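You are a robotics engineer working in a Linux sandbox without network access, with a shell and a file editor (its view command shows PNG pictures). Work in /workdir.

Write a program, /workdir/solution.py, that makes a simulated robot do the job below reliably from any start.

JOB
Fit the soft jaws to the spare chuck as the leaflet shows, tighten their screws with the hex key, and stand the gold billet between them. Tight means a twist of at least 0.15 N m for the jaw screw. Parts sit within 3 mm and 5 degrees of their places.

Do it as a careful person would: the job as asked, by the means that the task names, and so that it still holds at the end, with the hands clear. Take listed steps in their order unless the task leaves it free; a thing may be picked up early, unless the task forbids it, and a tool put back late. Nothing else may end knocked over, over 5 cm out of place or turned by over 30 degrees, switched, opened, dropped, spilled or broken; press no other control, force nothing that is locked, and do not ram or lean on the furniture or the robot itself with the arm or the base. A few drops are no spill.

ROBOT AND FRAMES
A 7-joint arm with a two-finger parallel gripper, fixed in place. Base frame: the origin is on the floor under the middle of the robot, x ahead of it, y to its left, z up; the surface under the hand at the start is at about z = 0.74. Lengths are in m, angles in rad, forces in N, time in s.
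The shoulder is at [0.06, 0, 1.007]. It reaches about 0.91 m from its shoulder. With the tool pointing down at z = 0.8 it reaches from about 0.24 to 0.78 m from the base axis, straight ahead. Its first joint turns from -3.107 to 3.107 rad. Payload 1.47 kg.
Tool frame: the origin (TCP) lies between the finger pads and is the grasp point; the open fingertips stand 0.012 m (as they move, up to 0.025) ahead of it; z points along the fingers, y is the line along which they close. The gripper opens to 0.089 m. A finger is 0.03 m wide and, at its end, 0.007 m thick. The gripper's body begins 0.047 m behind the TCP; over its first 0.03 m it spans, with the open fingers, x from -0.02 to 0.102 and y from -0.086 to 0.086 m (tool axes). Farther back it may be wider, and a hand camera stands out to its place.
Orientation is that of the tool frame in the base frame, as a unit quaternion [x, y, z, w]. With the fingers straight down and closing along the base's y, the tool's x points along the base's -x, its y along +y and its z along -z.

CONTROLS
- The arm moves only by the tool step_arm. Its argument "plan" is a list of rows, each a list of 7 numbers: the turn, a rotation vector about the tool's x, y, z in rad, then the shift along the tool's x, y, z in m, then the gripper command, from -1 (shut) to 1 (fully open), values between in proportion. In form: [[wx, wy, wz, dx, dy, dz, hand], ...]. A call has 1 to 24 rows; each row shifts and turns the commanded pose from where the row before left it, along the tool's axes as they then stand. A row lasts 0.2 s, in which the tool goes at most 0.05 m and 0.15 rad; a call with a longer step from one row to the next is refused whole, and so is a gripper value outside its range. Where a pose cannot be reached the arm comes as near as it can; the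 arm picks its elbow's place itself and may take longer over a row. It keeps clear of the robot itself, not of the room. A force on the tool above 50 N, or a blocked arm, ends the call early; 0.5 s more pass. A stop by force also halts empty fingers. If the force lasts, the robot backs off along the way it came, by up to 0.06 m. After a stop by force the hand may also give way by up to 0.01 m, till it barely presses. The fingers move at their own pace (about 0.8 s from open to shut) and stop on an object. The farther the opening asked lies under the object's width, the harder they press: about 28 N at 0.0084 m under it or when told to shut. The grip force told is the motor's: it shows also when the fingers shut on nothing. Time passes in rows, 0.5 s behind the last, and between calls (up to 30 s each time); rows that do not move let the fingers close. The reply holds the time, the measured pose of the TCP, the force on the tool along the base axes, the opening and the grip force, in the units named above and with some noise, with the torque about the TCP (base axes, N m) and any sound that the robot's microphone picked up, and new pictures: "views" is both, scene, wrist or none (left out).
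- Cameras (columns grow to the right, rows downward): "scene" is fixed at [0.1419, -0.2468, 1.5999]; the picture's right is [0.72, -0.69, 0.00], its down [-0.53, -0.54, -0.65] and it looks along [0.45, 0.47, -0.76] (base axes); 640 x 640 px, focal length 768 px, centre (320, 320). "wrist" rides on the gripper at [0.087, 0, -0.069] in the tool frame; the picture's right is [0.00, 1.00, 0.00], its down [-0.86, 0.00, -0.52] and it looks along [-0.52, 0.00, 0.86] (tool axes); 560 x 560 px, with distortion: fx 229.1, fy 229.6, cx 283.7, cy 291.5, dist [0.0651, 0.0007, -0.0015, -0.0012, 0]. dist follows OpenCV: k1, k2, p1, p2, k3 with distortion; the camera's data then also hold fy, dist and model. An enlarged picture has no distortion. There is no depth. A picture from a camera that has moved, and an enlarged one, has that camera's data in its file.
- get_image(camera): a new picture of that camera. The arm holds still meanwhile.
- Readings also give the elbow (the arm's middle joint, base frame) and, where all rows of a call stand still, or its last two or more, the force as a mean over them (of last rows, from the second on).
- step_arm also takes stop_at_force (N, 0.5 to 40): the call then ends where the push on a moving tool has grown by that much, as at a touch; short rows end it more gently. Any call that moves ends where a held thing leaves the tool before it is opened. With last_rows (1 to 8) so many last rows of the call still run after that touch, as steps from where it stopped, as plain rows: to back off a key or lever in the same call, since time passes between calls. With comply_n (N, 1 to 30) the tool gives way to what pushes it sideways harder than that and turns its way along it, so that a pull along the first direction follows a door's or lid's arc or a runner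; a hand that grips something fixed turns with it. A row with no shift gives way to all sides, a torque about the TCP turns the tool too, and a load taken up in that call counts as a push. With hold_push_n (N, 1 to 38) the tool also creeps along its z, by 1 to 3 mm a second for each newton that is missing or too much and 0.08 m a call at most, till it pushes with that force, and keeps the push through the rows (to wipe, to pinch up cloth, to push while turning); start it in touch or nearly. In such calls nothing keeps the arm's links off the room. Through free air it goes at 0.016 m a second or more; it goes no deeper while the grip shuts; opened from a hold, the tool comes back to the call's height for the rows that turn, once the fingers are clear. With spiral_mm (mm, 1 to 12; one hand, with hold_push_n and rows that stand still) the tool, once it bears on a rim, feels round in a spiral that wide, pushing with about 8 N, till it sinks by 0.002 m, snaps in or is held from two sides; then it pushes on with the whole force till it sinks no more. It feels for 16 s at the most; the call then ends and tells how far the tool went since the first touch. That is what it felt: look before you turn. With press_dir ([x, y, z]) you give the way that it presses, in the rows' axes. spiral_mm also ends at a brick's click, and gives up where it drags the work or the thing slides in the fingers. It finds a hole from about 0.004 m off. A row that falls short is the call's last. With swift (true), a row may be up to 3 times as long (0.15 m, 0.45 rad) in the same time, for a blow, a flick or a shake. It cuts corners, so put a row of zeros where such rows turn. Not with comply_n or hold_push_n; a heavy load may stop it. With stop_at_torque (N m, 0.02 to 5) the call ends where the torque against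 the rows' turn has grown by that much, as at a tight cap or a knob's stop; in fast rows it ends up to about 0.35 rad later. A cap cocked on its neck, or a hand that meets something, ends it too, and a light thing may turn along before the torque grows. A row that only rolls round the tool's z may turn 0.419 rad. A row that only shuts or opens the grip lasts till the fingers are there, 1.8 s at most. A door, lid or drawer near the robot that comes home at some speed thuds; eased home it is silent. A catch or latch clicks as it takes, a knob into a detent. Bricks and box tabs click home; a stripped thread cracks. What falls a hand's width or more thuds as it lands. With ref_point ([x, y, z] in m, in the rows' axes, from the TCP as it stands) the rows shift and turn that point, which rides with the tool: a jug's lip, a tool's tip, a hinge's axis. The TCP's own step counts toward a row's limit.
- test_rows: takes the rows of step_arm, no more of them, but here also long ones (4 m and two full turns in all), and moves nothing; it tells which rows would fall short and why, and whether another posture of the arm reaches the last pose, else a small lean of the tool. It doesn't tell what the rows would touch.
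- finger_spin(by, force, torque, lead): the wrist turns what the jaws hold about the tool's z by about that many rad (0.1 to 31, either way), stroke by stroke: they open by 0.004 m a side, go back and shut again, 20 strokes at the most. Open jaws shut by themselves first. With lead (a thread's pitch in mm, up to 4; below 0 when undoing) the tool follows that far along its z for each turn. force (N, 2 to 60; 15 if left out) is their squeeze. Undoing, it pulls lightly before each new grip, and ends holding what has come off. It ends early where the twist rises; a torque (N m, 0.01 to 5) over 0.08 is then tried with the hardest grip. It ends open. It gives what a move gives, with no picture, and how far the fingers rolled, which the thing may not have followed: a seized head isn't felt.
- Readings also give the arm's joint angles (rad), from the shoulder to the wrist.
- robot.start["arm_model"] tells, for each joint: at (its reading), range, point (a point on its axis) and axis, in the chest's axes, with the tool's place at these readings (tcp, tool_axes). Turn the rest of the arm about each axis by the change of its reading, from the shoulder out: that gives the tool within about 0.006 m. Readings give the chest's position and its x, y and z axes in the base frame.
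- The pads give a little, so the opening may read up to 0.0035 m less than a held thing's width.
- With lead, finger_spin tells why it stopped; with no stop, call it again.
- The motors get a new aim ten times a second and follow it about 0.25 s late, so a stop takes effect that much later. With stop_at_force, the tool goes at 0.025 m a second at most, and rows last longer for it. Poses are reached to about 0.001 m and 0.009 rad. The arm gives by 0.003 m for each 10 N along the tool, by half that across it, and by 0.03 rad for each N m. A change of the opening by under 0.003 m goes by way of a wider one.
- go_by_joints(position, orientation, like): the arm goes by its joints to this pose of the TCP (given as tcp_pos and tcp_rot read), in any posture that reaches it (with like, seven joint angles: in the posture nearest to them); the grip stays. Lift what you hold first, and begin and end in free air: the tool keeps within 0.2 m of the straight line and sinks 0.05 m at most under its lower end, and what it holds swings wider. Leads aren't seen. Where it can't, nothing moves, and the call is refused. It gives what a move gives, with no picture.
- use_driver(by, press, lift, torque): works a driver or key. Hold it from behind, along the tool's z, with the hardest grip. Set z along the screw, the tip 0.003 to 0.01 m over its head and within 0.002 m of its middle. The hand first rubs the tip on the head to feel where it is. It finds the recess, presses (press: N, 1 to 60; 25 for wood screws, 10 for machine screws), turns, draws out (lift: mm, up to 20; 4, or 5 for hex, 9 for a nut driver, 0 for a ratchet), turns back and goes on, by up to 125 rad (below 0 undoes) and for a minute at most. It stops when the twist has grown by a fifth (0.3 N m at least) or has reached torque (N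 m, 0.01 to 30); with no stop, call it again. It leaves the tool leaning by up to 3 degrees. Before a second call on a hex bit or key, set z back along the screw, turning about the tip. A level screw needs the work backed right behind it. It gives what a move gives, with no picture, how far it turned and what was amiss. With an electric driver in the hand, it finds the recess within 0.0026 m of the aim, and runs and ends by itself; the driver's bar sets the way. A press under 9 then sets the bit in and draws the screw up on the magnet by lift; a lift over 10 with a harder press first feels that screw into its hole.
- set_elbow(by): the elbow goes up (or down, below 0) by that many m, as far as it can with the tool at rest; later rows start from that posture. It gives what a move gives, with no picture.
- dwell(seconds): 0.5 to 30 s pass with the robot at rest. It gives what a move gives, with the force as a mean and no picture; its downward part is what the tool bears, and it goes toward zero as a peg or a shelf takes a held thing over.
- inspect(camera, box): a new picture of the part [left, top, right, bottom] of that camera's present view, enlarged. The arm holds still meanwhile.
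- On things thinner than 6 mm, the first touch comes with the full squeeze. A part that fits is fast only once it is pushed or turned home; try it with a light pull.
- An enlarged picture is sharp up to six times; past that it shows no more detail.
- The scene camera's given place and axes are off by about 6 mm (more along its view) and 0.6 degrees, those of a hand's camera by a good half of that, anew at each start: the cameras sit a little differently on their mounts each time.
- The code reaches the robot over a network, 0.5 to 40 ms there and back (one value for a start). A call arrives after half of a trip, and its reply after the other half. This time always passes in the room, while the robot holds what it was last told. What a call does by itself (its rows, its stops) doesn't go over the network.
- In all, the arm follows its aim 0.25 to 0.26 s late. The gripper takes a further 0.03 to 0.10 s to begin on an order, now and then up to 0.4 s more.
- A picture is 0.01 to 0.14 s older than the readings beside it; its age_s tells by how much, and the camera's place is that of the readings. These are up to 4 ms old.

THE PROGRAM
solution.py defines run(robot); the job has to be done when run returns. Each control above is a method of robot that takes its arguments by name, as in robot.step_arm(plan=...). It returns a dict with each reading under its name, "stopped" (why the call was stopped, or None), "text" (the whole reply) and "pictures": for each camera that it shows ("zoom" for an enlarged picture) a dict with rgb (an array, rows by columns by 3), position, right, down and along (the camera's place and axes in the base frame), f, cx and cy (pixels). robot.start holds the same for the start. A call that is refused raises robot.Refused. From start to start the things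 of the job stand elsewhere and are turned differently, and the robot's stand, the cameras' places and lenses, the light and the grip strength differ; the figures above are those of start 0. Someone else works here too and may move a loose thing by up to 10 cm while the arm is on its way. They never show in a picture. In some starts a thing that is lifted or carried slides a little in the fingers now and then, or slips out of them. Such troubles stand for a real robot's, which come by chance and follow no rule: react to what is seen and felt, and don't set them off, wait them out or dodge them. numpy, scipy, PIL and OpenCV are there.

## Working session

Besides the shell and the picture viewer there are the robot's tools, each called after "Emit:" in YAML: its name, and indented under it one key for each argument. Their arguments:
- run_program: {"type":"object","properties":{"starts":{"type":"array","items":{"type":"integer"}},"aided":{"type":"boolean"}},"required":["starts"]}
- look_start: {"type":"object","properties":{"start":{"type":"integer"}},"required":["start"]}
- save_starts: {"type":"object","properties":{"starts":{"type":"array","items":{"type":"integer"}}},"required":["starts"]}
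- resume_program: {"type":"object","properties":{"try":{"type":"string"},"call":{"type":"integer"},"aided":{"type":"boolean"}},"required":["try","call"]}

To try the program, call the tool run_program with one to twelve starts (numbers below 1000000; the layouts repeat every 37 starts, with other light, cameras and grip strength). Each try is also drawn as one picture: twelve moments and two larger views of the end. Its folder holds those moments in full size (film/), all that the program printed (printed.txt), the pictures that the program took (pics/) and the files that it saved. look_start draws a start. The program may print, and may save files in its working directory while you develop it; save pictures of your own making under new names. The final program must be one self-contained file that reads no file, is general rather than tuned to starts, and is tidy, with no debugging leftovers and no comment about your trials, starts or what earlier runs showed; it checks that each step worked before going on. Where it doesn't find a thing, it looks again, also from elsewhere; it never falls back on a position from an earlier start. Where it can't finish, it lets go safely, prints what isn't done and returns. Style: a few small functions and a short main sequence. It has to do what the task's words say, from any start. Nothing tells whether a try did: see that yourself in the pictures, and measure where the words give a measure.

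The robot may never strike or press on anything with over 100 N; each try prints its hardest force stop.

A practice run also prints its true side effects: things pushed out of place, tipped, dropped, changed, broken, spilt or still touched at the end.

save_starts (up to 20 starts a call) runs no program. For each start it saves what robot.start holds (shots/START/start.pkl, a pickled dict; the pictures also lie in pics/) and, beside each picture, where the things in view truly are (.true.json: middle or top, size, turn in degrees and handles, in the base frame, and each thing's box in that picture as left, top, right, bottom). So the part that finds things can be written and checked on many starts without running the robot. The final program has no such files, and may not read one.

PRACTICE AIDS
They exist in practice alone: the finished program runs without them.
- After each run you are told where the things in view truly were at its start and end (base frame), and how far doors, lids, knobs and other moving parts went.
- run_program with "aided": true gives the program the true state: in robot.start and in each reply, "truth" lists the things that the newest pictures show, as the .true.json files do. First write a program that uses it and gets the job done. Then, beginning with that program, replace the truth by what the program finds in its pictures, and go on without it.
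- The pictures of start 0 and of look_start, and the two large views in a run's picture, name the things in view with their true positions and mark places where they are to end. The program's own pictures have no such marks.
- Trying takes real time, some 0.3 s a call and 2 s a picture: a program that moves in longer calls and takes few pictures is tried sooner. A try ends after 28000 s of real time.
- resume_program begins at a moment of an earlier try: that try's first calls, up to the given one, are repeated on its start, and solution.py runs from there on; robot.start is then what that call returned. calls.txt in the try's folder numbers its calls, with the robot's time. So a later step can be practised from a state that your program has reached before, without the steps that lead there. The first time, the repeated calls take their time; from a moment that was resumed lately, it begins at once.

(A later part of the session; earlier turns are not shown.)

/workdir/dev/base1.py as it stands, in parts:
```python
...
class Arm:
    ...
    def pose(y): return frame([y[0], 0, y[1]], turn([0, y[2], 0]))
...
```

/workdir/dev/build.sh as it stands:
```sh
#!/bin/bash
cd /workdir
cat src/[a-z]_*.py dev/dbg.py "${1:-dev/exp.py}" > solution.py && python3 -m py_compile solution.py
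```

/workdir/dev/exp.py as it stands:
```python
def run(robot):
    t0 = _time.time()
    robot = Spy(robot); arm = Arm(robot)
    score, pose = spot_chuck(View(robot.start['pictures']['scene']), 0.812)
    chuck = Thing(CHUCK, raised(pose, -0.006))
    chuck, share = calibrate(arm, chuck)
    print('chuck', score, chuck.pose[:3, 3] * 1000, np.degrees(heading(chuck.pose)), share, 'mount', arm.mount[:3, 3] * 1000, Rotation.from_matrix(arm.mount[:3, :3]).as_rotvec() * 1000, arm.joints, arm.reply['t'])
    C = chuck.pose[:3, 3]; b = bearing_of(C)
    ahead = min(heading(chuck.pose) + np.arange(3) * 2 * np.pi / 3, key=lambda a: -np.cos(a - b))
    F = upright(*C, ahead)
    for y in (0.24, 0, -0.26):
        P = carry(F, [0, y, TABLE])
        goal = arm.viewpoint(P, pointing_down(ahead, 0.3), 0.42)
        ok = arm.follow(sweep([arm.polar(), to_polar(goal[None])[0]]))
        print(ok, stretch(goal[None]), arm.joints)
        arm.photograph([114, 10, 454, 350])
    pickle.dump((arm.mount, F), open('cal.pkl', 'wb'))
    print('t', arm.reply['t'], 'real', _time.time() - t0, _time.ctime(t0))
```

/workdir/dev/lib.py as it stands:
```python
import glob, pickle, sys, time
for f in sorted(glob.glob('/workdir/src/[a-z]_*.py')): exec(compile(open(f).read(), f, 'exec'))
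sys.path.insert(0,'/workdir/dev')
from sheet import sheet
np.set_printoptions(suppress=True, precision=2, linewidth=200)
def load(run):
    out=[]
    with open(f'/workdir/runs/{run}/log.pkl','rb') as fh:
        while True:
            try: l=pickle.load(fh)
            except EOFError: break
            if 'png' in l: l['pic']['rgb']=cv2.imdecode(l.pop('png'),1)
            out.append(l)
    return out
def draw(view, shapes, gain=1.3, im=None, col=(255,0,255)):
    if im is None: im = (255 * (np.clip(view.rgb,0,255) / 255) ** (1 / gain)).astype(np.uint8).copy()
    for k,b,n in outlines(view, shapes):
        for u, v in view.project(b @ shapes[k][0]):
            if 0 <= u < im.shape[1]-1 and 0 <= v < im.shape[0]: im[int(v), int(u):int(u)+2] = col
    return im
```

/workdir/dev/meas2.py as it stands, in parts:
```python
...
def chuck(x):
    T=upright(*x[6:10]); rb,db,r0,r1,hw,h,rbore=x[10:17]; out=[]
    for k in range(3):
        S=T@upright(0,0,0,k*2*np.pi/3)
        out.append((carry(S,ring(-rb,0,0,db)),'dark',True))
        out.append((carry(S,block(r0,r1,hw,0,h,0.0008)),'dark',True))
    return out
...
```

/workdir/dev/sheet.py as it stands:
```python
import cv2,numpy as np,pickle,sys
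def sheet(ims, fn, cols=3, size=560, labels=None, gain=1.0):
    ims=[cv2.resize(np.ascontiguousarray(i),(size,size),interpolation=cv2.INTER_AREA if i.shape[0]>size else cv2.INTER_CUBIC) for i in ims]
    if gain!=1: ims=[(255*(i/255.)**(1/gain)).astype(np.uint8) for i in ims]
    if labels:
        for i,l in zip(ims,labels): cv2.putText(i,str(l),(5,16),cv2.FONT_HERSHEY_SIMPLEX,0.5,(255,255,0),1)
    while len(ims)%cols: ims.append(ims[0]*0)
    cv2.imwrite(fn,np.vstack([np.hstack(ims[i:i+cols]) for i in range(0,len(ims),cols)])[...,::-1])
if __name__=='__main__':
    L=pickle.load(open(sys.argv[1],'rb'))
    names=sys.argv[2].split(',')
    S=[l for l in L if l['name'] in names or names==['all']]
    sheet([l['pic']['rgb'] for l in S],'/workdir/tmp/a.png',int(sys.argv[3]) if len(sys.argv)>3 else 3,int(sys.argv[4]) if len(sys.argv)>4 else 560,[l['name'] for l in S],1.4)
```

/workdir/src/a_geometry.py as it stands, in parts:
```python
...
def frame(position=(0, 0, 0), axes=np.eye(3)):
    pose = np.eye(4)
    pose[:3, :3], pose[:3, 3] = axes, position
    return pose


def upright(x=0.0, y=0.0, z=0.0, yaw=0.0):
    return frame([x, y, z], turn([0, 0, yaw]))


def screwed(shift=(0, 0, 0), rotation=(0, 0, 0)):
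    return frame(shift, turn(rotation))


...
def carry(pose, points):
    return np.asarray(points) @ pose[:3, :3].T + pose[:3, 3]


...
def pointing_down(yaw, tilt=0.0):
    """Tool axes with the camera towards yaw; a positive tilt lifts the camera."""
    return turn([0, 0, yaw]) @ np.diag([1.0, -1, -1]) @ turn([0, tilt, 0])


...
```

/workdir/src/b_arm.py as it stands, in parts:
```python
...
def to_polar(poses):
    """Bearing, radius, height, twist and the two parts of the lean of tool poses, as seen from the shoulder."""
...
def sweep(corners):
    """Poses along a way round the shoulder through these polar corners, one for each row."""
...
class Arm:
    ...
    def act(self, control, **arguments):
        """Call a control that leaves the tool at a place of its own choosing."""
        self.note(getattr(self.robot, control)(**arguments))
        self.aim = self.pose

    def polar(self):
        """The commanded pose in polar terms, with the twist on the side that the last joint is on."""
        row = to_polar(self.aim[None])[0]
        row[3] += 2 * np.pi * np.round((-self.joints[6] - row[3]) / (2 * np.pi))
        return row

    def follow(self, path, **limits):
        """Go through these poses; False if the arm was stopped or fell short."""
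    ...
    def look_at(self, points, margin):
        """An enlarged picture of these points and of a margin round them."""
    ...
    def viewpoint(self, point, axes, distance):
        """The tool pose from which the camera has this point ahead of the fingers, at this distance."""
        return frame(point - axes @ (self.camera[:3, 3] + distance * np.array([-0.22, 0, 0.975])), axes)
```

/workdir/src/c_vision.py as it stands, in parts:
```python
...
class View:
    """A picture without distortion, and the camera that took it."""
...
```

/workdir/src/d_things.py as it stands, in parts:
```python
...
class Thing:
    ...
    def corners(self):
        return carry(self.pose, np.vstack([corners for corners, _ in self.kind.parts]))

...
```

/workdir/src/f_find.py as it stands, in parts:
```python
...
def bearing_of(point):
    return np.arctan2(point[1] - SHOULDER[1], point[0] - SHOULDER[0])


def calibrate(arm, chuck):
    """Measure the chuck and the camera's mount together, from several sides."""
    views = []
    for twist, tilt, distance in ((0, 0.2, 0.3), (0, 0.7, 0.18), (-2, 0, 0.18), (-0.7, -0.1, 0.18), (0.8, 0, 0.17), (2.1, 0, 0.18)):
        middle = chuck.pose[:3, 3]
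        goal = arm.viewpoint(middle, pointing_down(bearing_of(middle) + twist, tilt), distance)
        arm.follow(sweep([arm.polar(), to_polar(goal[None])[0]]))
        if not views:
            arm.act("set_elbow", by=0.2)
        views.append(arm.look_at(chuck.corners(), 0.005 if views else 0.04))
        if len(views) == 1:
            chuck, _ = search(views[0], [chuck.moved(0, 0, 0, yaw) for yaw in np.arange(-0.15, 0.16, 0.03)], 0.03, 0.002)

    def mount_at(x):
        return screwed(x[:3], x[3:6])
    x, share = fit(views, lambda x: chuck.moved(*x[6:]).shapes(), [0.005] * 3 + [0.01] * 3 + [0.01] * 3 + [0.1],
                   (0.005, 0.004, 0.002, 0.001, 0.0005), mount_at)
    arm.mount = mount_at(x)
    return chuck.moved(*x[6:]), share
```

View /workdir/tmp/a.png

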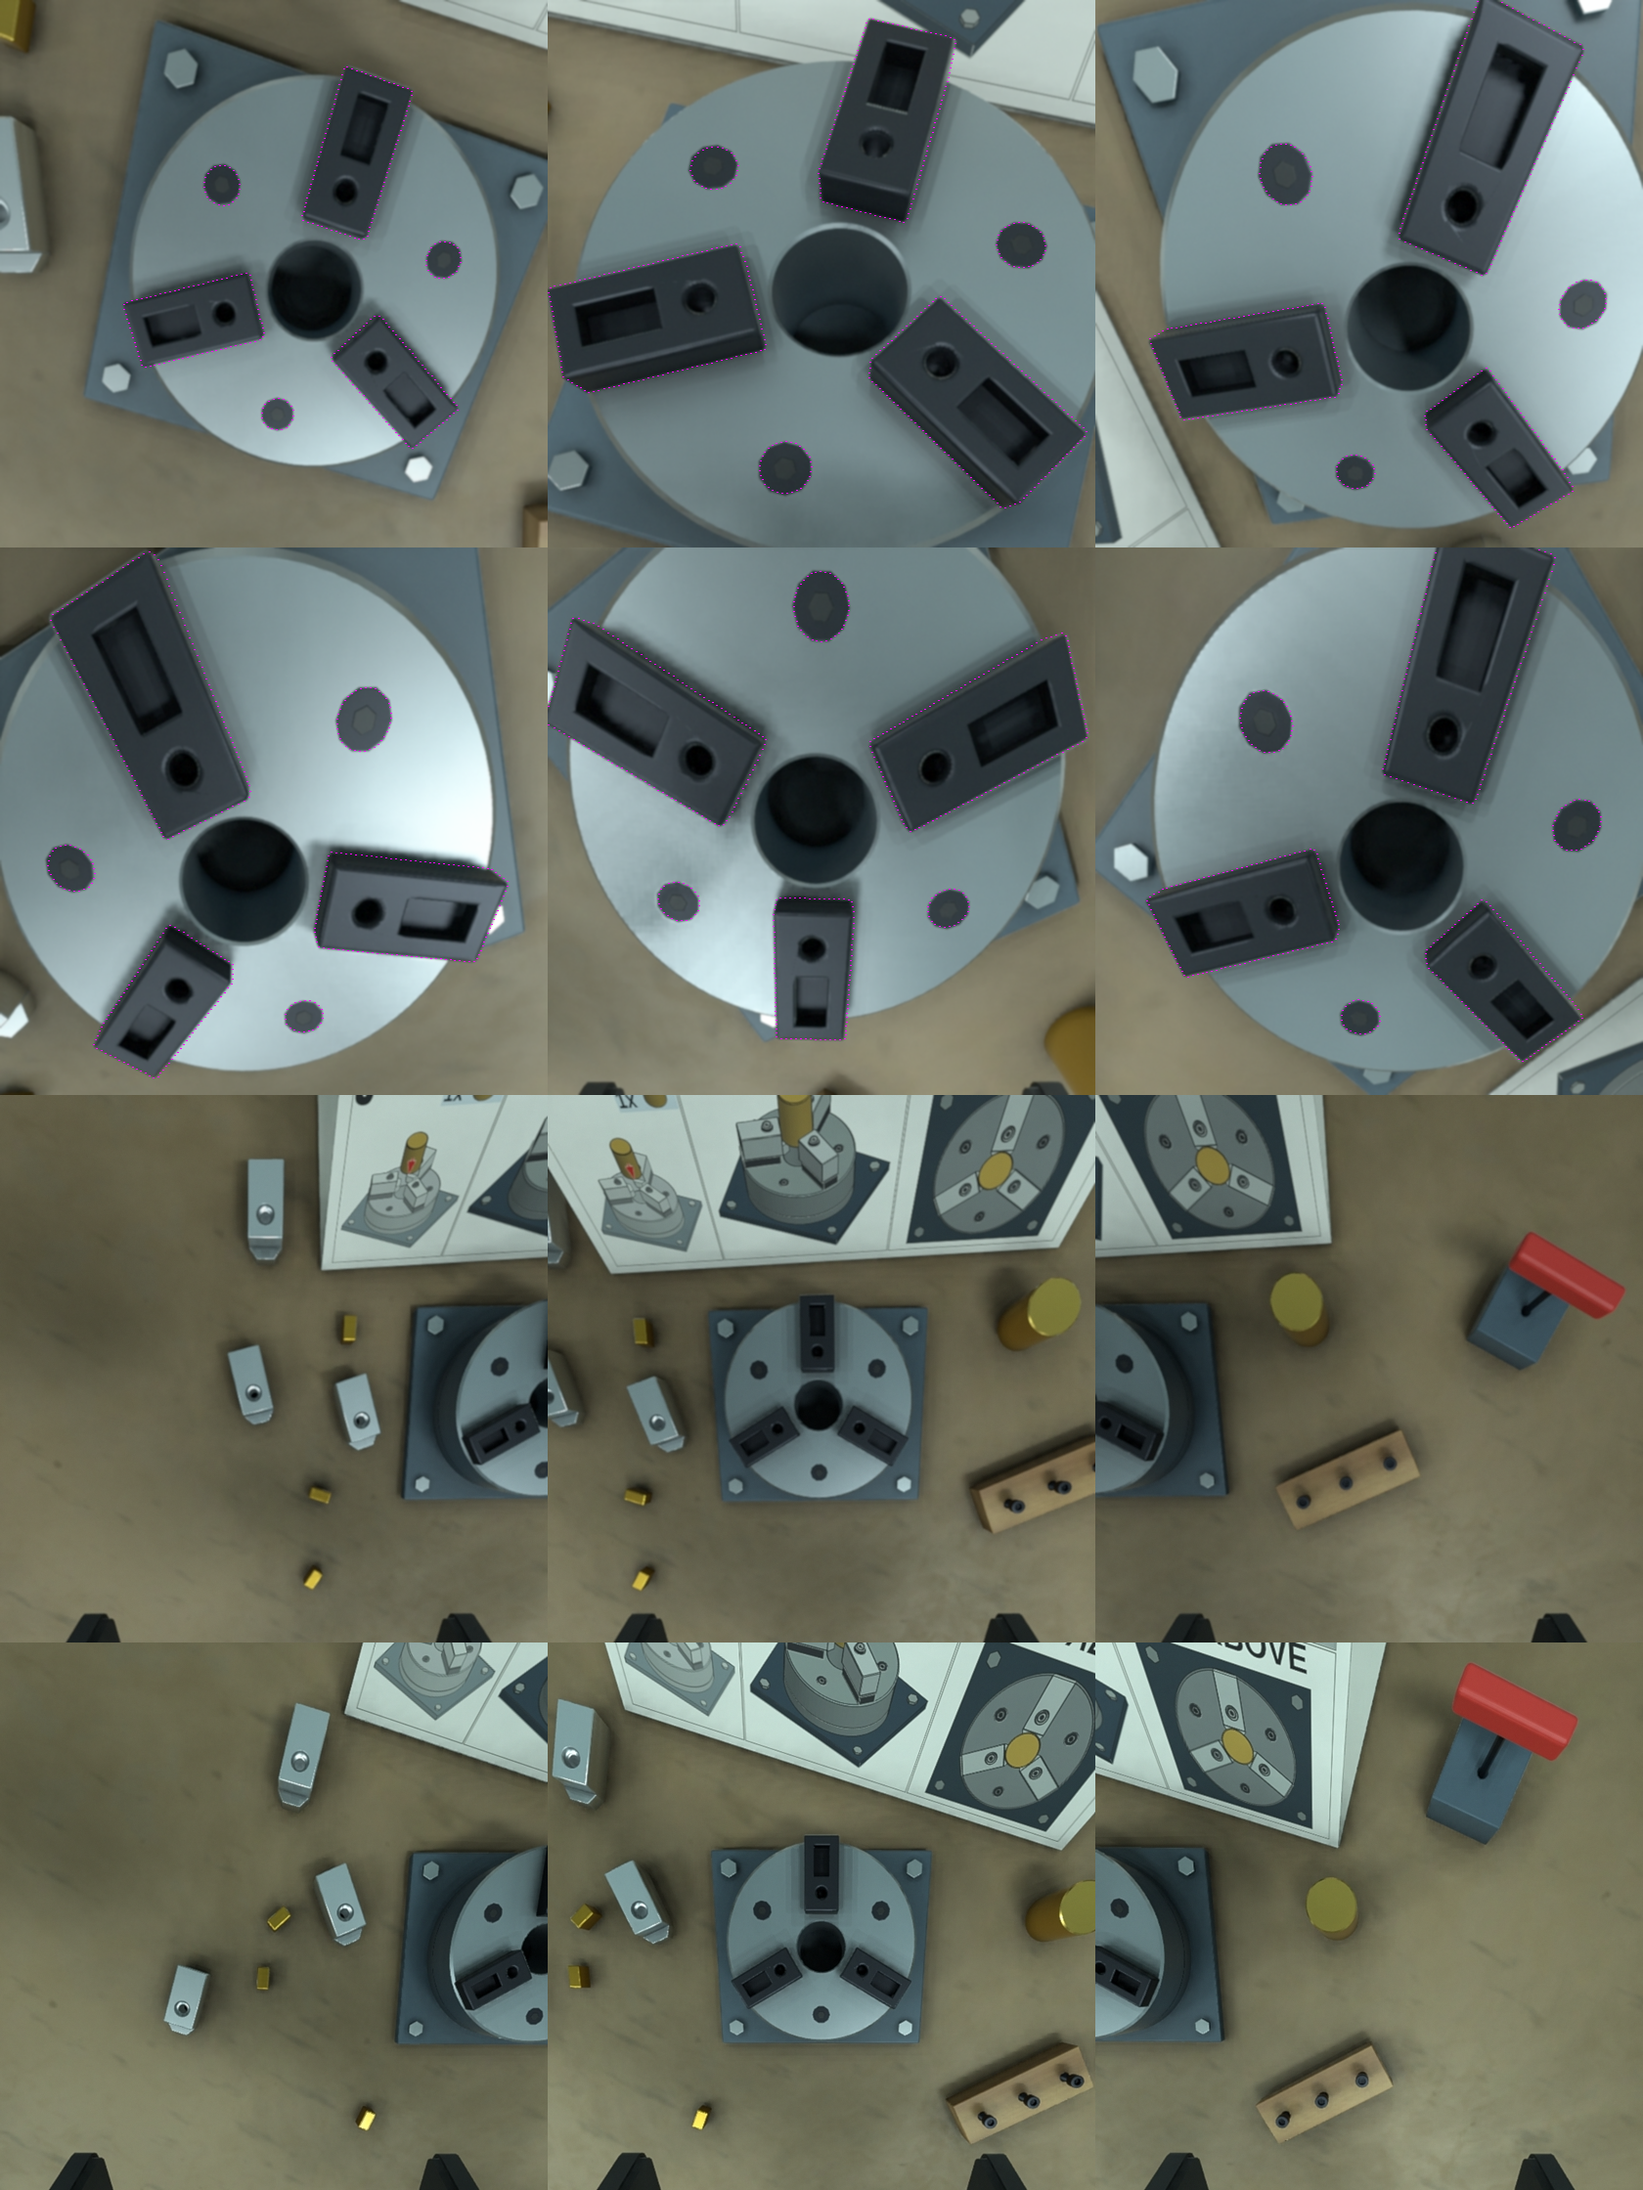

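```bash
cd /workdir/dev && cat > t.py <<'E'
from lib import *
L=load('016_start0')
for l in L[:9:2]:
    T=frame(l['tcp'],Rotation.from_quat(l['rot']).as_matrix()); C=inv(T)@View(l['pic']).told
    print(C[:3,3]*1000,Rotation.from_matrix(C[:3,:3]).as_rotvec()*1000,l['pic']['f'],l['pic']['cx'],l['pic']['cy'], l['pic'].get('age_s'), l['pic']['right'])
cam=C
P=np.array([[r*np.cos(a),r*np.sin(a),z] for r,z,o in((0.03,0.014,0),(0.08,0.014,0),(0.058,0,np.pi)) for a in o+np.arange(3)*2.094])
def sim(S,n=60):
    rng=np.random.default_rng(0); out=[]
    T=[]
    for tw,tilt,d,aside in S:
        R=pointing_down(tw,tilt); T.append(frame(R[:,1]*aside-R@(cam[:3,3]+d*np.array([-0.22,0,0.975])),R)@cam)
    def pr(T,P): q=carry(inv(T),P); return q[:,:2]/q[:,2:]
    for i in range(n):
        obs=[pr(t@screwed(rng.normal(0,1e-4,3),rng.normal(0,4e-4,3)),P+rng.normal(0,1e-4,P.shape)) for t in T]
        f=lambda x:np.concatenate([((pr(t@screwed(x[:3],x[3:6]),carry(upright(*x[6:]),P))-o)*s[2]).ravel() for t,o,s in zip(T,obs,S)])
        x=least_squares(f,np.zeros(10),x_scale=1e-3).x
        M=cam@screwed(x[:3],x[3:6])@inv(cam)
        out.append(np.r_[carry(M,[0,0,0.03])-[0,0,0.03],x[3:6],x[6:]]*1000)
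    print(np.std(out,0))
sim([(0,.2,.3,0),(0,.7,.18,0),(-2,0,.18,0),(-.7,-.1,.18,0),(.8,0,.17,0),(2.1,0,.18,0)])
sim([(0,.2,.3,0),(0,.7,.18,0.06),(-2,0,.18,-0.08),(-.7,-.1,.18,0.08),(.8,0,.17,-0.08),(2.1,0,.18,0.08)])
sim([(0,.2,.3,0),(0,.7,.18,0),(-1.6,0,.18,-0.08),(-1.6,0,.18,0.08),(1.6,0,.18,0.08),(1.6,0,.18,-0.08)])
sim([(0,.2,.3,0),(0,.8,.18,0.08),(0,.8,.18,-0.08),(-1.6,-.1,.18,-0.08),(-1.6,-.1,.18,0.08),(1.6,-.1,.18,0.08),(1.6,-.1,.18,-0.08)])
sim([(0,.2,.3,0),(0,.8,.18,0),(0,-.2,.18,0),(-1.6,0,.18,-0.08),(-1.6,0,.18,0.08),(1.6,0,.18,0.08),(1.6,0,.18,-0.08)])
E
python3 t.py
```

```text
[ 86.2    0.43 -69.17] [-425.44 -423.84 1529.08] 643.4 303.0 516.5 0.119 [ 0.3  -0.96  0.  ]
[ 86.9    0.55 -69.06] [-423.28 -426.01 1528.62] 509.7 313.4 504.5 0.103 [-0.99  0.15  0.  ]
[ 86.34  -0.01 -68.91] [-425.52 -424.1  1529.63] 476.3 274.9 449.2 0.113 [ 0.88 -0.47 -0.  ]
[ 86.51   0.49 -69.24] [-426.64 -425.67 1528.65] 391.2 278.8 450.4 0.104 [-0.01 -1.   -0.  ]
[ 86.42   0.39 -68.88] [-424.53 -424.12 1529.12] 391.2 278.8 450.4 0.101 [-0.01 -1.   -0.  ]
[0.12 0.22 0.19 1.2  2.16 3.68 0.06 0.06 0.17 4.13]
[0.11 0.1  0.23 1.05 0.73 0.81 0.06 0.07 0.18 0.89]
[0.12 0.1  0.21 1.13 0.75 0.82 0.05 0.06 0.19 0.94]
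[0.12 0.09 0.18 1.23 0.59 0.57 0.07 0.05 0.13 0.59]
[0.13 0.09 0.18 1.35 0.79 0.64 0.07 0.05 0.15 0.7 ]
```

```bash
cd /workdir/src && python3 - <<'E'
s=open('f_find.py').read()
s=s.replace('''    for twist, tilt, distance in ((0, 0.2, 0.3), (0, 0.7, 0.18), (-2, 0, 0.18), (-0.7, -0.1, 0.18), (0.8, 0, 0.17), (2.1, 0, 0.18)):
        middle = chuck.pose[:3, 3]
        goal = arm.viewpoint(middle, pointing_down(bearing_of(middle) + twist, tilt), distance)
        arm.follow(sweep([arm.polar(), to_polar(goal[None])[0]]))
        if not views:
            arm.act("set_elbow", by=0.2)
        views.append(arm.look_at(chuck.corners(), 0.005 if views else 0.04))
''','''    for twist, tilt, distance, aside in ((0, 0.2, 0.3, 0), (-1.6, 0, 0.19, -0.08), (-1.6, 0, 0.19, 0.08),
                                         (0, 0.8, 0.19, 0), (1.6, 0, 0.19, 0.08), (1.6, 0, 0.19, -0.08)):
        middle = chuck.pose[:3, 3]
        goal = arm.viewpoint(middle, pointing_down(bearing_of(middle) + twist, tilt), distance) @ frame([0, aside, 0])
        arm.follow(sweep([arm.polar(), to_polar(goal[None])[0]]))
        views.append(arm.look_at(chuck.corners(), 0.01 if views else 0.04))
''')
open('f_find.py','w').write(s)
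E
../dev/build.sh
```

```text
(no output)
```

Emit:
run_program:
  starts: [1,2,4,5,6,8,9,10,11,12,13,14]
  aided: true

```text
start 1: the program ran to its end; ended at 42 s after 28 calls; force stops 0; side effects: none; picture: runs/017_start1/film.png
truly, at the start (base frame, m): brass drive key middle [0.42, 0.369, 0.749], turned 61.0 degrees; soft jaw middle [0.702, 0.386, 0.755], turned 17.0 degrees; brass drive key middle [0.533, 0.423, 0.749], turned -13.0 degrees; soft jaw middle [0.611, 0.442, 0.755], turned -34.0 degrees; brass drive key middle [0.516, 0.459, 0.749], turned -8.0 degrees; soft jaw middle [0.547, 0.572, 0.755], turned 2.0 degrees; anodized setting billet middle [0.705, 0.04, 0.77], turned 9.0 degrees; jaw screw middle [0.562, 0.052, 0.767], turned -57.0 degrees; jaw screw middle [0.587, 0.014, 0.767], turned -57.0 degrees; jaw screw middle [0.612, -0.025, 0.767], turned -57.0 degrees; screw rack middle [0.587, 0.014, 0.754], turned -57.0 degrees
truly, at the end (base frame, m): brass drive key middle [0.42, 0.369, 0.749], turned 61.0 degrees; soft jaw middle [0.702, 0.386, 0.755], turned 17.0 degrees; brass drive key middle [0.533, 0.423, 0.749], turned -13.0 degrees; soft jaw middle [0.611, 0.442, 0.755], turned -34.0 degrees; brass drive key middle [0.516, 0.459, 0.749], turned -8.0 degrees; soft jaw middle [0.547, 0.572, 0.755], turned 2.0 degrees; anodized setting billet middle [0.705, 0.04, 0.77], turned 9.0 degrees; jaw screw middle [0.562, 0.052, 0.767], turned -57.0 degrees; jaw screw middle [0.587, 0.014, 0.767], turned -57.0 degrees; jaw screw middle [0.612, -0.025, 0.767], turned -57.0 degrees; red-handled hex key middle [0.718, -0.041, 0.804], turned -109.0 degrees; screw rack middle [0.587, 0.014, 0.754], turned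 -57.0 degrees; key holder middle [0.718, -0.041, 0.76], turned -109.0 degrees
chuck 0.8669812679290771 [589.71 220.47 806.06] -0.0004767252675978227 0.84053016 mount [ 2.87  2.12 -2.89] [ 4.29 -2.44  0.98] [0.223, 0.141, 0.08, 2.004, -0.01, 0.998, -1.691] 26.8
True [0.58] [0.831, 0.403, 0.086, 1.295, -0.281, 1.272, 0.965]
True [0.45] [0.578, -0.18, -0.045, 2.032, -0.185, 1.035, 0.604]
True [0.4] [0.45, -0.431, -0.464, 2.22, -0.222, 1.014, 0.08]
t 42.4 real 51.83939743041992 Mon Dec 21 19:20:04 2026

start 2: the program ran to its end; ended at 45 s after 28 calls; force stops 0; side effects: none; picture: runs/017_start2/film.png
truly, at the start (base frame, m): brass drive key middle [0.627, 0.328, 0.749], turned 61.0 degrees; soft jaw middle [0.708, 0.368, 0.755], turned 19.0 degrees; brass drive key middle [0.535, 0.322, 0.749], turned 0.0 degrees; soft jaw middle [0.681, 0.425, 0.755], turned 0.0 degrees; brass drive key middle [0.523, 0.409, 0.749], turned 116.0 degrees; soft jaw middle [0.74, 0.508, 0.755], turned 127.0 degrees; anodized setting billet middle [0.697, -0.049, 0.77], turned -150.0 degrees; jaw screw middle [0.548, -0.001, 0.767], turned -90.0 degrees; jaw screw middle [0.548, -0.047, 0.767], turned -90.0 degrees; jaw screw middle [0.548, -0.093, 0.767], turned -90.0 degrees; red-handled hex key middle [0.578, -0.231, 0.804], turned -79.0 degrees; key holder middle [0.578, -0.231, 0.76], turned -79.0 degrees; screw rack middle [0.548, -0.047, 0.754], turned -90.0 degrees
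truly, at the end (base frame, m): brass drive key middle [0.627, 0.328, 0.749], turned 61.0 degrees; soft jaw middle [0.708, 0.368, 0.755], turned 19.0 degrees; brass drive key middle [0.535, 0.322, 0.749], turned 0.0 degrees; soft jaw middle [0.681, 0.425, 0.755], turned 0.0 degrees; brass drive key middle [0.523, 0.409, 0.749], turned 116.0 degrees; soft jaw middle [0.74, 0.508, 0.755], turned 127.0 degrees; anodized setting billet middle [0.697, -0.049, 0.77], turned -150.0 degrees; jaw screw middle [0.548, -0.001, 0.767], turned -90.0 degrees; jaw screw middle [0.548, -0.047, 0.767], turned -90.0 degrees; jaw screw middle [0.548, -0.093, 0.767], turned -90.0 degrees; red-handled hex key middle [0.578, -0.231, 0.804], turned -79.0 degrees; screw rack middle [0.548, -0.047, 0.754], turned -90.0 degrees; key holder middle [0.578, -0.231, 0.76], turned -79.0 degrees
chuck 0.835686206817627 [639.83 170.16 805.66] 0.014813067892942781 0.8208579 mount [-2.85  2.54  0.82] [-6.87 -1.6   2.25] [-0.707, 0.433, 1.028, 1.845, -0.41, 1.098, -1.408] 29.2
True [0.58] [0.257, 0.471, 0.728, 1.312, -0.564, 1.306, 1.004]
True [0.46] [-0.237, -0.127, 0.583, 1.962, -0.033, 1.004, 0.365]
True [0.44] [-0.408, -0.188, 0.185, 2.047, 0.126, 0.991, -0.279]
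t 44.6 real 61.0172278881073 Mon Dec 21 19:20:25 2026

start 4: the program ran to its end; ended at 44 s after 28 calls; force stops 0; side effects: none; picture: runs/017_start4/film.png
truly, at the start (base frame, m): brass drive key middle [0.447, 0.225, 0.749], turned -35.0 degrees; soft jaw middle [0.667, 0.331, 0.755], turned 17.0 degrees; brass drive key middle [0.477, 0.331, 0.749], turned -13.0 degrees; soft jaw middle [0.684, 0.407, 0.755], turned -23.0 degrees; brass drive key middle [0.602, 0.463, 0.749], turned 39.0 degrees; soft jaw middle [0.612, 0.522, 0.755], turned 149.0 degrees; anodized setting billet middle [0.719, -0.041, 0.77], turned -103.0 degrees; jaw screw middle [0.495, 0.092, 0.767], turned -72.0 degrees; jaw screw middle [0.509, 0.048, 0.767], turned -72.0 degrees; jaw screw middle [0.523, 0.004, 0.767], turned -72.0 degrees; screw rack middle [0.509, 0.048, 0.754], turned -72.0 degrees
truly, at the end (base frame, m): brass drive key middle [0.447, 0.225, 0.749], turned -35.0 degrees; soft jaw middle [0.667, 0.331, 0.755], turned 17.0 degrees; brass drive key middle [0.477, 0.331, 0.749], turned -13.0 degrees; soft jaw middle [0.684, 0.407, 0.755], turned -23.0 degrees; brass drive key middle [0.602, 0.463, 0.749], turned 39.0 degrees; soft jaw middle [0.612, 0.522, 0.755], turned 149.0 degrees; anodized setting billet middle [0.719, -0.041, 0.77], turned -103.0 degrees; jaw screw middle [0.495, 0.092, 0.767], turned -72.0 degrees; jaw screw middle [0.509, 0.048, 0.767], turned -72.0 degrees; jaw screw middle [0.523, 0.004, 0.767], turned -72.0 degrees; red-handled hex key middle [0.722, -0.172, 0.804], turned -84.0 degrees; screw rack middle [0.509, 0.048, 0.754], turned -72.0 degrees; key holder middle [0.722, -0.172, 0.76], turned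 -84.0 degrees
chuck 0.8613694310188293 [639.74 170.39 806.05] 0.014368786636389694 0.86742777 mount [ 1.26  2.42 -1.24] [4.7  2.78 2.44] [0.061, 0.234, 0.147, 1.885, -0.038, 1.028, -1.667] 29.7
True [0.58] [0.702, 0.382, 0.099, 1.335, -0.269, 1.223, 0.862]
True [0.46] [0.422, -0.099, -0.037, 1.95, -0.133, 1.019, 0.438]
True [0.44] [0.187, -0.194, -0.356, 2.044, -0.019, 0.99, -0.164]
t 44.2 real 54.455679416656494 Mon Dec 21 19:20:51 2026

start 5: the program ran to its end; ended at 41 s after 27 calls; force stops 0; side effects: none; picture: runs/017_start5/film.png
truly, at the start (base frame, m): brass drive key middle [0.362, -0.387, 0.749], turned 25.0 degrees; soft jaw middle [0.375, -0.644, 0.755], turned -121.0 degrees; brass drive key middle [0.496, -0.546, 0.749], turned -101.0 degrees; soft jaw middle [0.462, -0.628, 0.755], turned 95.0 degrees; brass drive key middle [0.438, -0.432, 0.749], turned -49.0 degrees; soft jaw middle [0.516, -0.638, 0.755], turned -95.0 degrees; anodized setting billet middle [0.037, -0.642, 0.77], turned 140.0 degrees; jaw screw middle [0.121, -0.384, 0.767], turned 171.0 degrees; jaw screw middle [0.076, -0.377, 0.767], turned 171.0 degrees; jaw screw middle [0.031, -0.37, 0.767], turned 171.0 degrees; red-handled hex key middle [-0.093, -0.66, 0.804], turned -172.0 degrees; key holder middle [-0.093, -0.66, 0.76], turned -172.0 degrees; screw rack middle [0.076, -0.377, 0.754], turned 171.0 degrees
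truly, at the end (base frame, m): brass drive key middle [0.362, -0.387, 0.749], turned 25.0 degrees; soft jaw middle [0.375, -0.644, 0.755], turned -121.0 degrees; brass drive key middle [0.496, -0.546, 0.749], turned -101.0 degrees; soft jaw middle [0.462, -0.628, 0.755], turned 95.0 degrees; brass drive key middle [0.438, -0.432, 0.749], turned -49.0 degrees; soft jaw middle [0.516, -0.638, 0.755], turned -95.0 degrees; anodized setting billet middle [0.037, -0.642, 0.77], turned 140.0 degrees; jaw screw middle [0.121, -0.384, 0.767], turned 171.0 degrees; jaw screw middle [0.076, -0.377, 0.767], turned 171.0 degrees; jaw screw middle [0.031, -0.37, 0.767], turned 171.0 degrees; red-handled hex key middle [-0.093, -0.66, 0.804], turned -172.0 degrees; screw rack middle [0.076, -0.377, 0.754], turned 171.0 degrees; key holder middle [-0.093, -0.66, 0.76], turned -172.0 degrees
chuck 0.8730786442756653 [ 220.45 -540.57  805.63] 30.010497889461863 0.8712244 mount [ 2.29 -4.3   1.9 ] [-1.92 -6.79  2.79] [-1.688, 0.099, 0.316, 2.059, -0.035, 0.988, -1.67] 26.1
True [0.55] [-1.11, 0.264, 0.412, 1.517, -0.353, 1.203, 0.946]
True [0.43] [-1.4, -0.239, 0.197, 2.093, -0.07, 1.004, 0.393]
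True [0.42] [-1.58, -0.312, -0.216, 2.161, 0.009, 0.997, -0.23]
t 41.4 real 52.91145849227905 Mon Dec 21 19:20:07 2026

start 6: the program ran to its end; ended at 44 s after 28 calls; force stops 0; side effects: none; picture: runs/017_start6/film.png
truly, at the start (base frame, m): brass drive key middle [0.442, 0.21, 0.749], turned -114.0 degrees; soft jaw middle [0.579, 0.197, 0.755], turned -89.0 degrees; brass drive key middle [0.574, 0.292, 0.749], turned 28.0 degrees; soft jaw middle [0.668, 0.172, 0.755], turned 21.0 degrees; brass drive key middle [0.532, 0.24, 0.749], turned 24.0 degrees; soft jaw middle [0.596, 0.35, 0.755], turned -179.0 degrees; anodized setting billet middle [0.649, -0.216, 0.77], turned -46.0 degrees; jaw screw middle [0.569, -0.155, 0.767], turned -93.0 degrees; jaw screw middle [0.567, -0.201, 0.767], turned -93.0 degrees; jaw screw middle [0.565, -0.247, 0.767], turned -93.0 degrees; leaflet middle [0.833, 0.007, 0.873], turned -88.0 degrees; screw rack middle [0.567, -0.201, 0.754], turned -93.0 degrees
truly, at the end (base frame, m): brass drive key middle [0.442, 0.21, 0.749], turned -114.0 degrees; soft jaw middle [0.579, 0.197, 0.755], turned -89.0 degrees; brass drive key middle [0.574, 0.292, 0.749], turned 28.0 degrees; soft jaw middle [0.668, 0.172, 0.755], turned 21.0 degrees; brass drive key middle [0.532, 0.24, 0.749], turned 24.0 degrees; soft jaw middle [0.596, 0.35, 0.755], turned -179.0 degrees; anodized setting billet middle [0.649, -0.216, 0.77], turned -46.0 degrees; jaw screw middle [0.569, -0.155, 0.767], turned -93.0 degrees; jaw screw middle [0.567, -0.201, 0.767], turned -93.0 degrees; jaw screw middle [0.565, -0.247, 0.767], turned -93.0 degrees; red-handled hex key middle [0.689, -0.313, 0.804], turned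 -119.0 degrees; screw rack middle [0.567, -0.201, 0.754], turned -93.0 degrees; key holder middle [0.689, -0.313, 0.76], turned -119.0 degrees
chuck 0.8241313099861145 [590.82  20.2  805.85] 0.06092714343525572 0.90317994 mount [ 3.93 -2.01  1.33] [ 0.31 -3.95  1.63] [1.648, -0.798, -1.449, 2.11, -0.833, 1.283, -1.086] 29.3
True [0.46] [1.712, -0.211, -1.014, 1.941, -0.412, 1.107, 0.836]
True [0.4] [1.302, -0.761, -0.911, 2.175, -0.754, 1.26, 0.62]
True [0.46] [1.148, -0.951, -1.161, 1.925, -0.878, 1.374, 0.101]
t 44.0 real 56.69740414619446 Mon Dec 21 19:20:07 2026

start 8: the program ran to its end; ended at 42 s after 28 calls; force stops 0; side effects: none; picture: runs/017_start8/film.png
truly, at the start (base frame, m): brass drive key middle [0.469, -0.5, 0.749], turned -109.0 degrees; soft jaw middle [0.443, -0.555, 0.755], turned -171.0 degrees; brass drive key middle [0.461, -0.451, 0.749], turned -60.0 degrees; soft jaw middle [0.519, -0.591, 0.755], turned -82.0 degrees; brass drive key middle [0.464, -0.392, 0.749], turned -120.0 degrees; soft jaw middle [0.607, -0.629, 0.755], turned -65.0 degrees; anodized setting billet middle [0.089, -0.571, 0.77], turned 58.0 degrees; jaw screw middle [0.162, -0.394, 0.767], turned -151.0 degrees; jaw screw middle [0.122, -0.416, 0.767], turned -151.0 degrees; jaw screw middle [0.082, -0.438, 0.767], turned -151.0 degrees; screw rack middle [0.122, -0.416, 0.754], turned -151.0 degrees; leaflet middle [0.284, -0.754, 0.873], turned -177.0 degrees
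truly, at the end (base frame, m): brass drive key middle [0.469, -0.5, 0.749], turned -109.0 degrees; soft jaw middle [0.443, -0.555, 0.755], turned -171.0 degrees; brass drive key middle [0.461, -0.451, 0.749], turned -60.0 degrees; soft jaw middle [0.519, -0.591, 0.755], turned -82.0 degrees; brass drive key middle [0.464, -0.392, 0.749], turned -120.0 degrees; soft jaw middle [0.607, -0.629, 0.755], turned -65.0 degrees; anodized setting billet middle [0.089, -0.571, 0.77], turned 58.0 degrees; jaw screw middle [0.162, -0.394, 0.767], turned -151.0 degrees; jaw screw middle [0.122, -0.416, 0.767], turned -151.0 degrees; jaw screw middle [0.082, -0.438, 0.767], turned -151.0 degrees; red-handled hex key middle [-0.103, -0.558, 0.804], turned 171.0 degrees; screw rack middle [0.122, -0.416, 0.754], turned -151.0 degrees; key holder middle [-0.103, -0.558, 0.76], turned 171.0 degrees
chuck 0.8740364909172058 [ 269.93 -540.04  805.44] 30.037234206703694 0.9289026 mount [ 2.33  1.66 -5.03] [-4.62  1.3   3.16] [-1.588, 0.178, 0.321, 1.962, -0.063, 1.014, -1.649] 26.4
True [0.58] [-0.899, 0.396, 0.265, 1.319, -0.356, 1.265, 0.984]
True [0.45] [-1.223, -0.18, 0.138, 2.03, -0.127, 1.028, 0.534]
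True [0.41] [-1.415, -0.344, -0.25, 2.176, -0.059, 1.004, -0.073]
t 42.3 real 50.80496382713318 Mon Dec 21 19:20:53 2026

start 9: the program ran to its end; ended at 44 s after 28 calls; force stops 0; side effects: none; picture: runs/017_start9/film.png
truly, at the start (base frame, m): brass drive key middle [0.527, 0.419, 0.749], turned 5.0 degrees; soft jaw middle [0.602, 0.415, 0.755], turned 27.0 degrees; brass drive key middle [0.518, 0.37, 0.749], turned 2.0 degrees; soft jaw middle [0.679, 0.5, 0.755], turned -1.0 degrees; brass drive key middle [0.497, 0.462, 0.749], turned 13.0 degrees; soft jaw middle [0.513, 0.57, 0.755], turned 15.0 degrees; anodized setting billet middle [0.683, 0.008, 0.77], turned 16.0 degrees; jaw screw middle [0.426, 0.072, 0.767], turned -86.0 degrees; jaw screw middle [0.429, 0.026, 0.767], turned -86.0 degrees; jaw screw middle [0.433, -0.019, 0.767], turned -86.0 degrees
truly, at the end (base frame, m): brass drive key middle [0.527, 0.419, 0.749], turned 5.0 degrees; soft jaw middle [0.602, 0.415, 0.755], turned 27.0 degrees; brass drive key middle [0.518, 0.37, 0.749], turned 2.0 degrees; soft jaw middle [0.679, 0.5, 0.755], turned -1.0 degrees; brass drive key middle [0.497, 0.462, 0.749], turned 13.0 degrees; soft jaw middle [0.513, 0.57, 0.755], turned 15.0 degrees; anodized setting billet middle [0.683, 0.008, 0.77], turned 16.0 degrees; jaw screw middle [0.426, 0.072, 0.767], turned -86.0 degrees; jaw screw middle [0.429, 0.026, 0.767], turned -86.0 degrees; jaw screw middle [0.433, -0.019, 0.767], turned -86.0 degrees; red-handled hex key middle [0.674, -0.11, 0.804], turned -72.0 degrees; screw rack middle [0.429, 0.026, 0.754], turned -86.0 degrees; key holder middle [0.674, -0.11, 0.76], turned -72.0 degrees
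chuck 0.8460156917572021 [592.96 221.39 806.04] 0.6045852751893394 0.40645903 mount [0.58 4.9  0.79] [ 8.62 -6.99 -6.53] [-0.262, 0.188, 0.586, 1.983, -0.12, 1.002, -1.604] 27.1
True [0.58] [0.562, 0.429, 0.456, 1.297, -0.449, 1.299, 1.04]
True [0.45] [0.206, -0.182, 0.288, 2.028, -0.103, 1.025, 0.525]
True [0.4] [0.023, -0.365, -0.112, 2.208, -0.01, 0.998, -0.098]
t 43.8 real 60.50774025917053 Mon Dec 21 19:20:26 2026

start 10: the program ran to its end; ended at 45 s after 28 calls; force stops 0; side effects: none; picture: runs/017_start10/film.png
truly, at the start (base frame, m): brass drive key middle [0.52, 0.324, 0.749], turned 15.0 degrees; soft jaw middle [0.599, 0.337, 0.755], turned -91.0 degrees; brass drive key middle [0.532, 0.407, 0.749], turned 56.0 degrees; soft jaw middle [0.616, 0.412, 0.755], turned 2.0 degrees; brass drive key middle [0.435, 0.476, 0.749], turned 26.0 degrees; soft jaw middle [0.702, 0.408, 0.755], turned -122.0 degrees; anodized setting billet middle [0.632, -0.046, 0.77], turned -98.0 degrees; jaw screw middle [0.441, 0.099, 0.767], turned -102.0 degrees; jaw screw middle [0.431, 0.054, 0.767], turned -102.0 degrees; jaw screw middle [0.421, 0.009, 0.767], turned -102.0 degrees
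truly, at the end (base frame, m): brass drive key middle [0.52, 0.324, 0.749], turned 15.0 degrees; soft jaw middle [0.599, 0.337, 0.755], turned -91.0 degrees; brass drive key middle [0.532, 0.407, 0.749], turned 56.0 degrees; soft jaw middle [0.616, 0.412, 0.755], turned 2.0 degrees; brass drive key middle [0.435, 0.476, 0.749], turned 26.0 degrees; soft jaw middle [0.702, 0.408, 0.755], turned -122.0 degrees; anodized setting billet middle [0.632, -0.046, 0.77], turned -98.0 degrees; jaw screw middle [0.441, 0.099, 0.767], turned -102.0 degrees; jaw screw middle [0.431, 0.054, 0.767], turned -102.0 degrees; jaw screw middle [0.421, 0.009, 0.767], turned -102.0 degrees; red-handled hex key middle [0.548, -0.214, 0.804], turned -56.0 degrees; key holder middle [0.548, -0.214, 0.76], turned -56.0 degrees; screw rack middle [0.431, 0.054, 0.754], turned -102.0 degrees
chuck 0.8890368938446045 [590.48 170.9  805.73] 0.03219735890511129 0.74220175 mount [ 6.5  -1.01 -2.17] [ 3.8  -3.27 -2.52] [0.026, 0.073, 0.195, 2.093, -0.021, 0.976, -1.688] 28.3
True [0.55] [0.569, 0.257, 0.314, 1.515, -0.325, 1.204, 0.955]
True [0.43] [0.314, -0.25, 0.101, 2.108, -0.106, 1.011, 0.457]
True [0.41] [0.115, -0.356, -0.298, 2.194, -0.058, 0.997, -0.155]
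t 44.7 real 63.71862173080444 Mon Dec 21 19:20:23 2026

start 11: the program ran to its end; ended at 44 s after 28 calls; force stops 0; side effects: none; picture: runs/017_start11/film.png
truly, at the start (base frame, m): brass drive key middle [0.565, 0.166, 0.749], turned 9.0 degrees; soft jaw middle [0.721, 0.22, 0.755], turned -9.0 degrees; brass drive key middle [0.645, 0.263, 0.749], turned -20.0 degrees; soft jaw middle [0.731, 0.275, 0.755], turned 0.0 degrees; brass drive key middle [0.601, 0.294, 0.749], turned 108.0 degrees; soft jaw middle [0.73, 0.33, 0.755], turned 1.0 degrees; anodized setting billet middle [0.73, -0.167, 0.77], turned -155.0 degrees; jaw screw middle [0.614, -0.211, 0.767], turned -66.0 degrees; jaw screw middle [0.632, -0.253, 0.767], turned -66.0 degrees; jaw screw middle [0.651, -0.295, 0.767], turned -66.0 degrees; screw rack middle [0.632, -0.253, 0.754], turned -66.0 degrees
truly, at the end (base frame, m): brass drive key middle [0.565, 0.166, 0.749], turned 9.0 degrees; soft jaw middle [0.721, 0.22, 0.755], turned -9.0 degrees; brass drive key middle [0.645, 0.263, 0.749], turned -20.0 degrees; soft jaw middle [0.731, 0.275, 0.755], turned 0.0 degrees; brass drive key middle [0.601, 0.294, 0.749], turned 108.0 degrees; soft jaw middle [0.73, 0.33, 0.755], turned 1.0 degrees; anodized setting billet middle [0.73, -0.167, 0.77], turned -155.0 degrees; jaw screw middle [0.614, -0.211, 0.767], turned -66.0 degrees; jaw screw middle [0.632, -0.253, 0.767], turned -66.0 degrees; jaw screw middle [0.651, -0.295, 0.767], turned -66.0 degrees; screw rack middle [0.632, -0.253, 0.754], turned -66.0 degrees; red-handled hex key middle [0.839, -0.259, 0.804], turned -129.0 degrees; key holder middle [0.839, -0.259, 0.76], turned -129.0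 degrees
   [5 t=12.1 step_arm]  {'out of reach, approached as far as the arm can': 'row 14 (row 14: the arm is stretched; short by 0.011 m and 0.087 rad)'} p [0.7635, 0.0619, 0.9273] gap 0.0889
   [14 t=24.7 step_arm]  {'out of reach, approached as far as the arm can': 'row 16 (row 16: the arm is stretched; short by 0.005 m and 0.035 rad)'} p [0.7694, -0.0194, 0.9204] gap 0.0889
chuck 0.8804949522018433 [689.94  20.32 805.71] 0.08329464089257631 0.9401539 mount [ 0.24  0.76 -6.43] [-6.32 -0.35 -9.22] [-0.775, 0.459, 0.857, 1.738, -0.386, 1.124, -1.428] 28.5
True [0.53] [-0.154, 0.251, 0.756, 1.595, -0.368, 1.129, 0.681]
True [0.48] [-0.497, -0.063, 0.522, 1.909, 0.026, 0.988, 0.012]
True [0.53] [-0.826, 0.161, 0.384, 1.656, 0.082, 1.068, -0.485]
t 44.1 real 54.83496141433716 Mon Dec 21 19:20:05 2026

start 12: the program ran to its end; ended at 43 s after 28 calls; force stops 0; side effects: none; picture: runs/017_start12/film.png
truly, at the start (base frame, m): brass drive key middle [0.506, 0.426, 0.749], turned -36.0 degrees; soft jaw middle [0.635, 0.38, 0.755], turned 26.0 degrees; brass drive key middle [0.494, 0.465, 0.749], turned -123.0 degrees; soft jaw middle [0.628, 0.465, 0.755], turned -11.0 degrees; brass drive key middle [0.458, 0.513, 0.749], turned 38.0 degrees; soft jaw middle [0.651, 0.576, 0.755], turned 23.0 degrees; anodized setting billet middle [0.722, -0.002, 0.77], turned 87.0 degrees; jaw screw middle [0.461, 0.037, 0.767], turned -108.0 degrees; jaw screw middle [0.447, -0.007, 0.767], turned -108.0 degrees; jaw screw middle [0.433, -0.05, 0.767], turned -108.0 degrees
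truly, at the end (base frame, m): brass drive key middle [0.506, 0.426, 0.749], turned -36.0 degrees; soft jaw middle [0.635, 0.38, 0.755], turned 26.0 degrees; brass drive key middle [0.494, 0.465, 0.749], turned -123.0 degrees; soft jaw middle [0.628, 0.465, 0.755], turned -11.0 degrees; brass drive key middle [0.458, 0.513, 0.749], turned 38.0 degrees; soft jaw middle [0.651, 0.576, 0.755], turned 23.0 degrees; anodized setting billet middle [0.722, -0.002, 0.77], turned 87.0 degrees; jaw screw middle [0.461, 0.037, 0.767], turned -108.0 degrees; jaw screw middle [0.447, -0.007, 0.767], turned -108.0 degrees; jaw screw middle [0.433, -0.05, 0.767], turned -108.0 degrees; red-handled hex key middle [0.69, -0.118, 0.804], turned -117.0 degrees; screw rack middle [0.447, -0.006, 0.754], turned -108.0 degrees; key holder middle [0.69, -0.118, 0.76], turned -117.0 degrees
chuck 0.8855498433113098 [589.62 219.87 805.97] 0.025318928319644177 0.76533675 mount [ 0.99 -2.91 -2.99] [ 0.9   4.37 -0.59] [0.188, 0.126, 0.117, 2.021, -0.017, 0.995, -1.684] 27.7
True [0.58] [0.803, 0.4, 0.126, 1.299, -0.298, 1.271, 0.977]
True [0.45] [0.541, -0.185, -0.012, 2.04, -0.175, 1.028, 0.599]
True [0.4] [0.37, -0.424, -0.405, 2.227, -0.18, 1.011, 0.042]
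t 43.0 real 54.467620611190796 Mon Dec 21 19:20:55 2026

start 13: the program ran to its end; ended at 46 s after 28 calls; force stops 0; side effects: none; picture: runs/017_start13/film.png
truly, at the start (base frame, m): brass drive key middle [0.535, 0.339, 0.749], turned -6.0 degrees; soft jaw middle [0.678, 0.353, 0.755], turned 11.0 degrees; brass drive key middle [0.607, 0.391, 0.749], turned -32.0 degrees; soft jaw middle [0.695, 0.423, 0.755], turned -13.0 degrees; brass drive key middle [0.487, 0.357, 0.749], turned 28.0 degrees; soft jaw middle [0.616, 0.527, 0.755], turned -27.0 degrees; anodized setting billet middle [0.691, -0.003, 0.77], turned -53.0 degrees; jaw screw middle [0.526, 0.022, 0.767], turned -115.0 degrees; jaw screw middle [0.506, -0.02, 0.767], turned -115.0 degrees; jaw screw middle [0.487, -0.062, 0.767], turned -115.0 degrees; screw rack middle [0.506, -0.02, 0.754], turned -115.0 degrees; red-handled hex key middle [0.688, -0.112, 0.804], turned -75.0 degrees
truly, at the end (base frame, m): brass drive key middle [0.535, 0.339, 0.749], turned -6.0 degrees; soft jaw middle [0.678, 0.353, 0.755], turned 11.0 degrees; brass drive key middle [0.607, 0.391, 0.749], turned -32.0 degrees; soft jaw middle [0.695, 0.423, 0.755], turned -13.0 degrees; brass drive key middle [0.487, 0.357, 0.749], turned 28.0 degrees; soft jaw middle [0.616, 0.527, 0.755], turned -27.0 degrees; anodized setting billet middle [0.691, -0.003, 0.77], turned -53.0 degrees; jaw screw middle [0.526, 0.022, 0.767], turned -115.0 degrees; jaw screw middle [0.506, -0.02, 0.767], turned -115.0 degrees; jaw screw middle [0.487, -0.062, 0.767], turned -115.0 degrees; red-handled hex key middle [0.688, -0.112, 0.804], turned -75.0 degrees; screw rack middle [0.506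, -0.02, 0.754], turned -115.0 degrees; key holder middle [0.688, -0.112, 0.76], turned -75.0 degrees
chuck 0.8783053755760193 [639.75 170.05 806.06] 0.09426668004934069 0.7399352 mount [-0.08  0.19 -4.12] [-2.67 -2.51  2.57] [-2.009, -0.431, 2.07, 1.868, 0.424, 1.098, -1.984] 29.5
True [0.58] [-1.539, -0.81, 1.731, 1.3, 0.7, 1.363, 0.344]
True [0.46] [-1.168, -0.576, 1.253, 1.936, 0.572, 1.133, -0.065]
True [0.44] [-1.326, -0.351, 0.974, 2.021, 0.442, 1.068, -0.503]
t 45.7 real 60.93139958381653 Mon Dec 21 19:20:29 2026

start 14: the program ran to its end; ended at 44 s after 29 calls; force stops 0; side effects: none; picture: runs/017_start14/film.png
truly, at the start (base frame, m): brass drive key middle [0.481, -0.541, 0.749], turned -126.0 degrees; soft jaw middle [0.42, -0.632, 0.755], turned 71.0 degrees; brass drive key middle [0.388, -0.38, 0.749], turned -72.0 degrees; soft jaw middle [0.507, -0.615, 0.755], turned 6.0 degrees; brass drive key middle [0.565, -0.476, 0.749], turned -103.0 degrees; soft jaw middle [0.657, -0.603, 0.755], turned 128.0 degrees; anodized setting billet middle [0.044, -0.651, 0.77], turned -161.0 degrees; jaw screw middle [0.089, -0.46, 0.767], turned -164.0 degrees; jaw screw middle [0.045, -0.473, 0.767], turned -164.0 degrees; jaw screw middle [0.001, -0.485, 0.767], turned -164.0 degrees
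truly, at the end (base frame, m): brass drive key middle [0.481, -0.541, 0.749], turned -126.0 degrees; soft jaw middle [0.42, -0.632, 0.755], turned 71.0 degrees; brass drive key middle [0.388, -0.38, 0.749], turned -72.0 degrees; soft jaw middle [0.507, -0.615, 0.755], turned 6.0 degrees; brass drive key middle [0.565, -0.476, 0.749], turned -103.0 degrees; soft jaw middle [0.657, -0.603, 0.755], turned 128.0 degrees; anodized setting billet middle [0.044, -0.651, 0.77], turned -161.0 degrees; jaw screw middle [0.089, -0.46, 0.767], turned -164.0 degrees; jaw screw middle [0.045, -0.473, 0.767], turned -164.0 degrees; jaw screw middle [0.001, -0.485, 0.767], turned -164.0 degrees; red-handled hex key middle [-0.104, -0.505, 0.804], turned -171.0 degrees; screw rack middle [0.045, -0.473, 0.754], turned -164.0 degrees; key holder middle [-0.104, -0.505, 0.76], turned -171.0 degrees
chuck 0.8617045879364014 [ 272.86 -544.08  802.44] 30.36610974134517 0.46733207 mount [1.59 6.08 3.47] [17.56 -0.12 -4.73] [-1.876, 0.215, 0.634, 1.955, -0.147, 1.018, -1.583] 28.8
True [0.58] [-1.035, 0.436, 0.459, 1.295, -0.447, 1.292, 1.03]
True [0.45] [-1.449, -0.162, 0.349, 2.009, -0.089, 1.019, 0.506]
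True [0.41] [-1.623, -0.311, -0.065, 2.176, 0.023, 0.983, -0.138]
t 44.0 real 54.80743050575256 Mon Dec 21 19:20:51 2026
```

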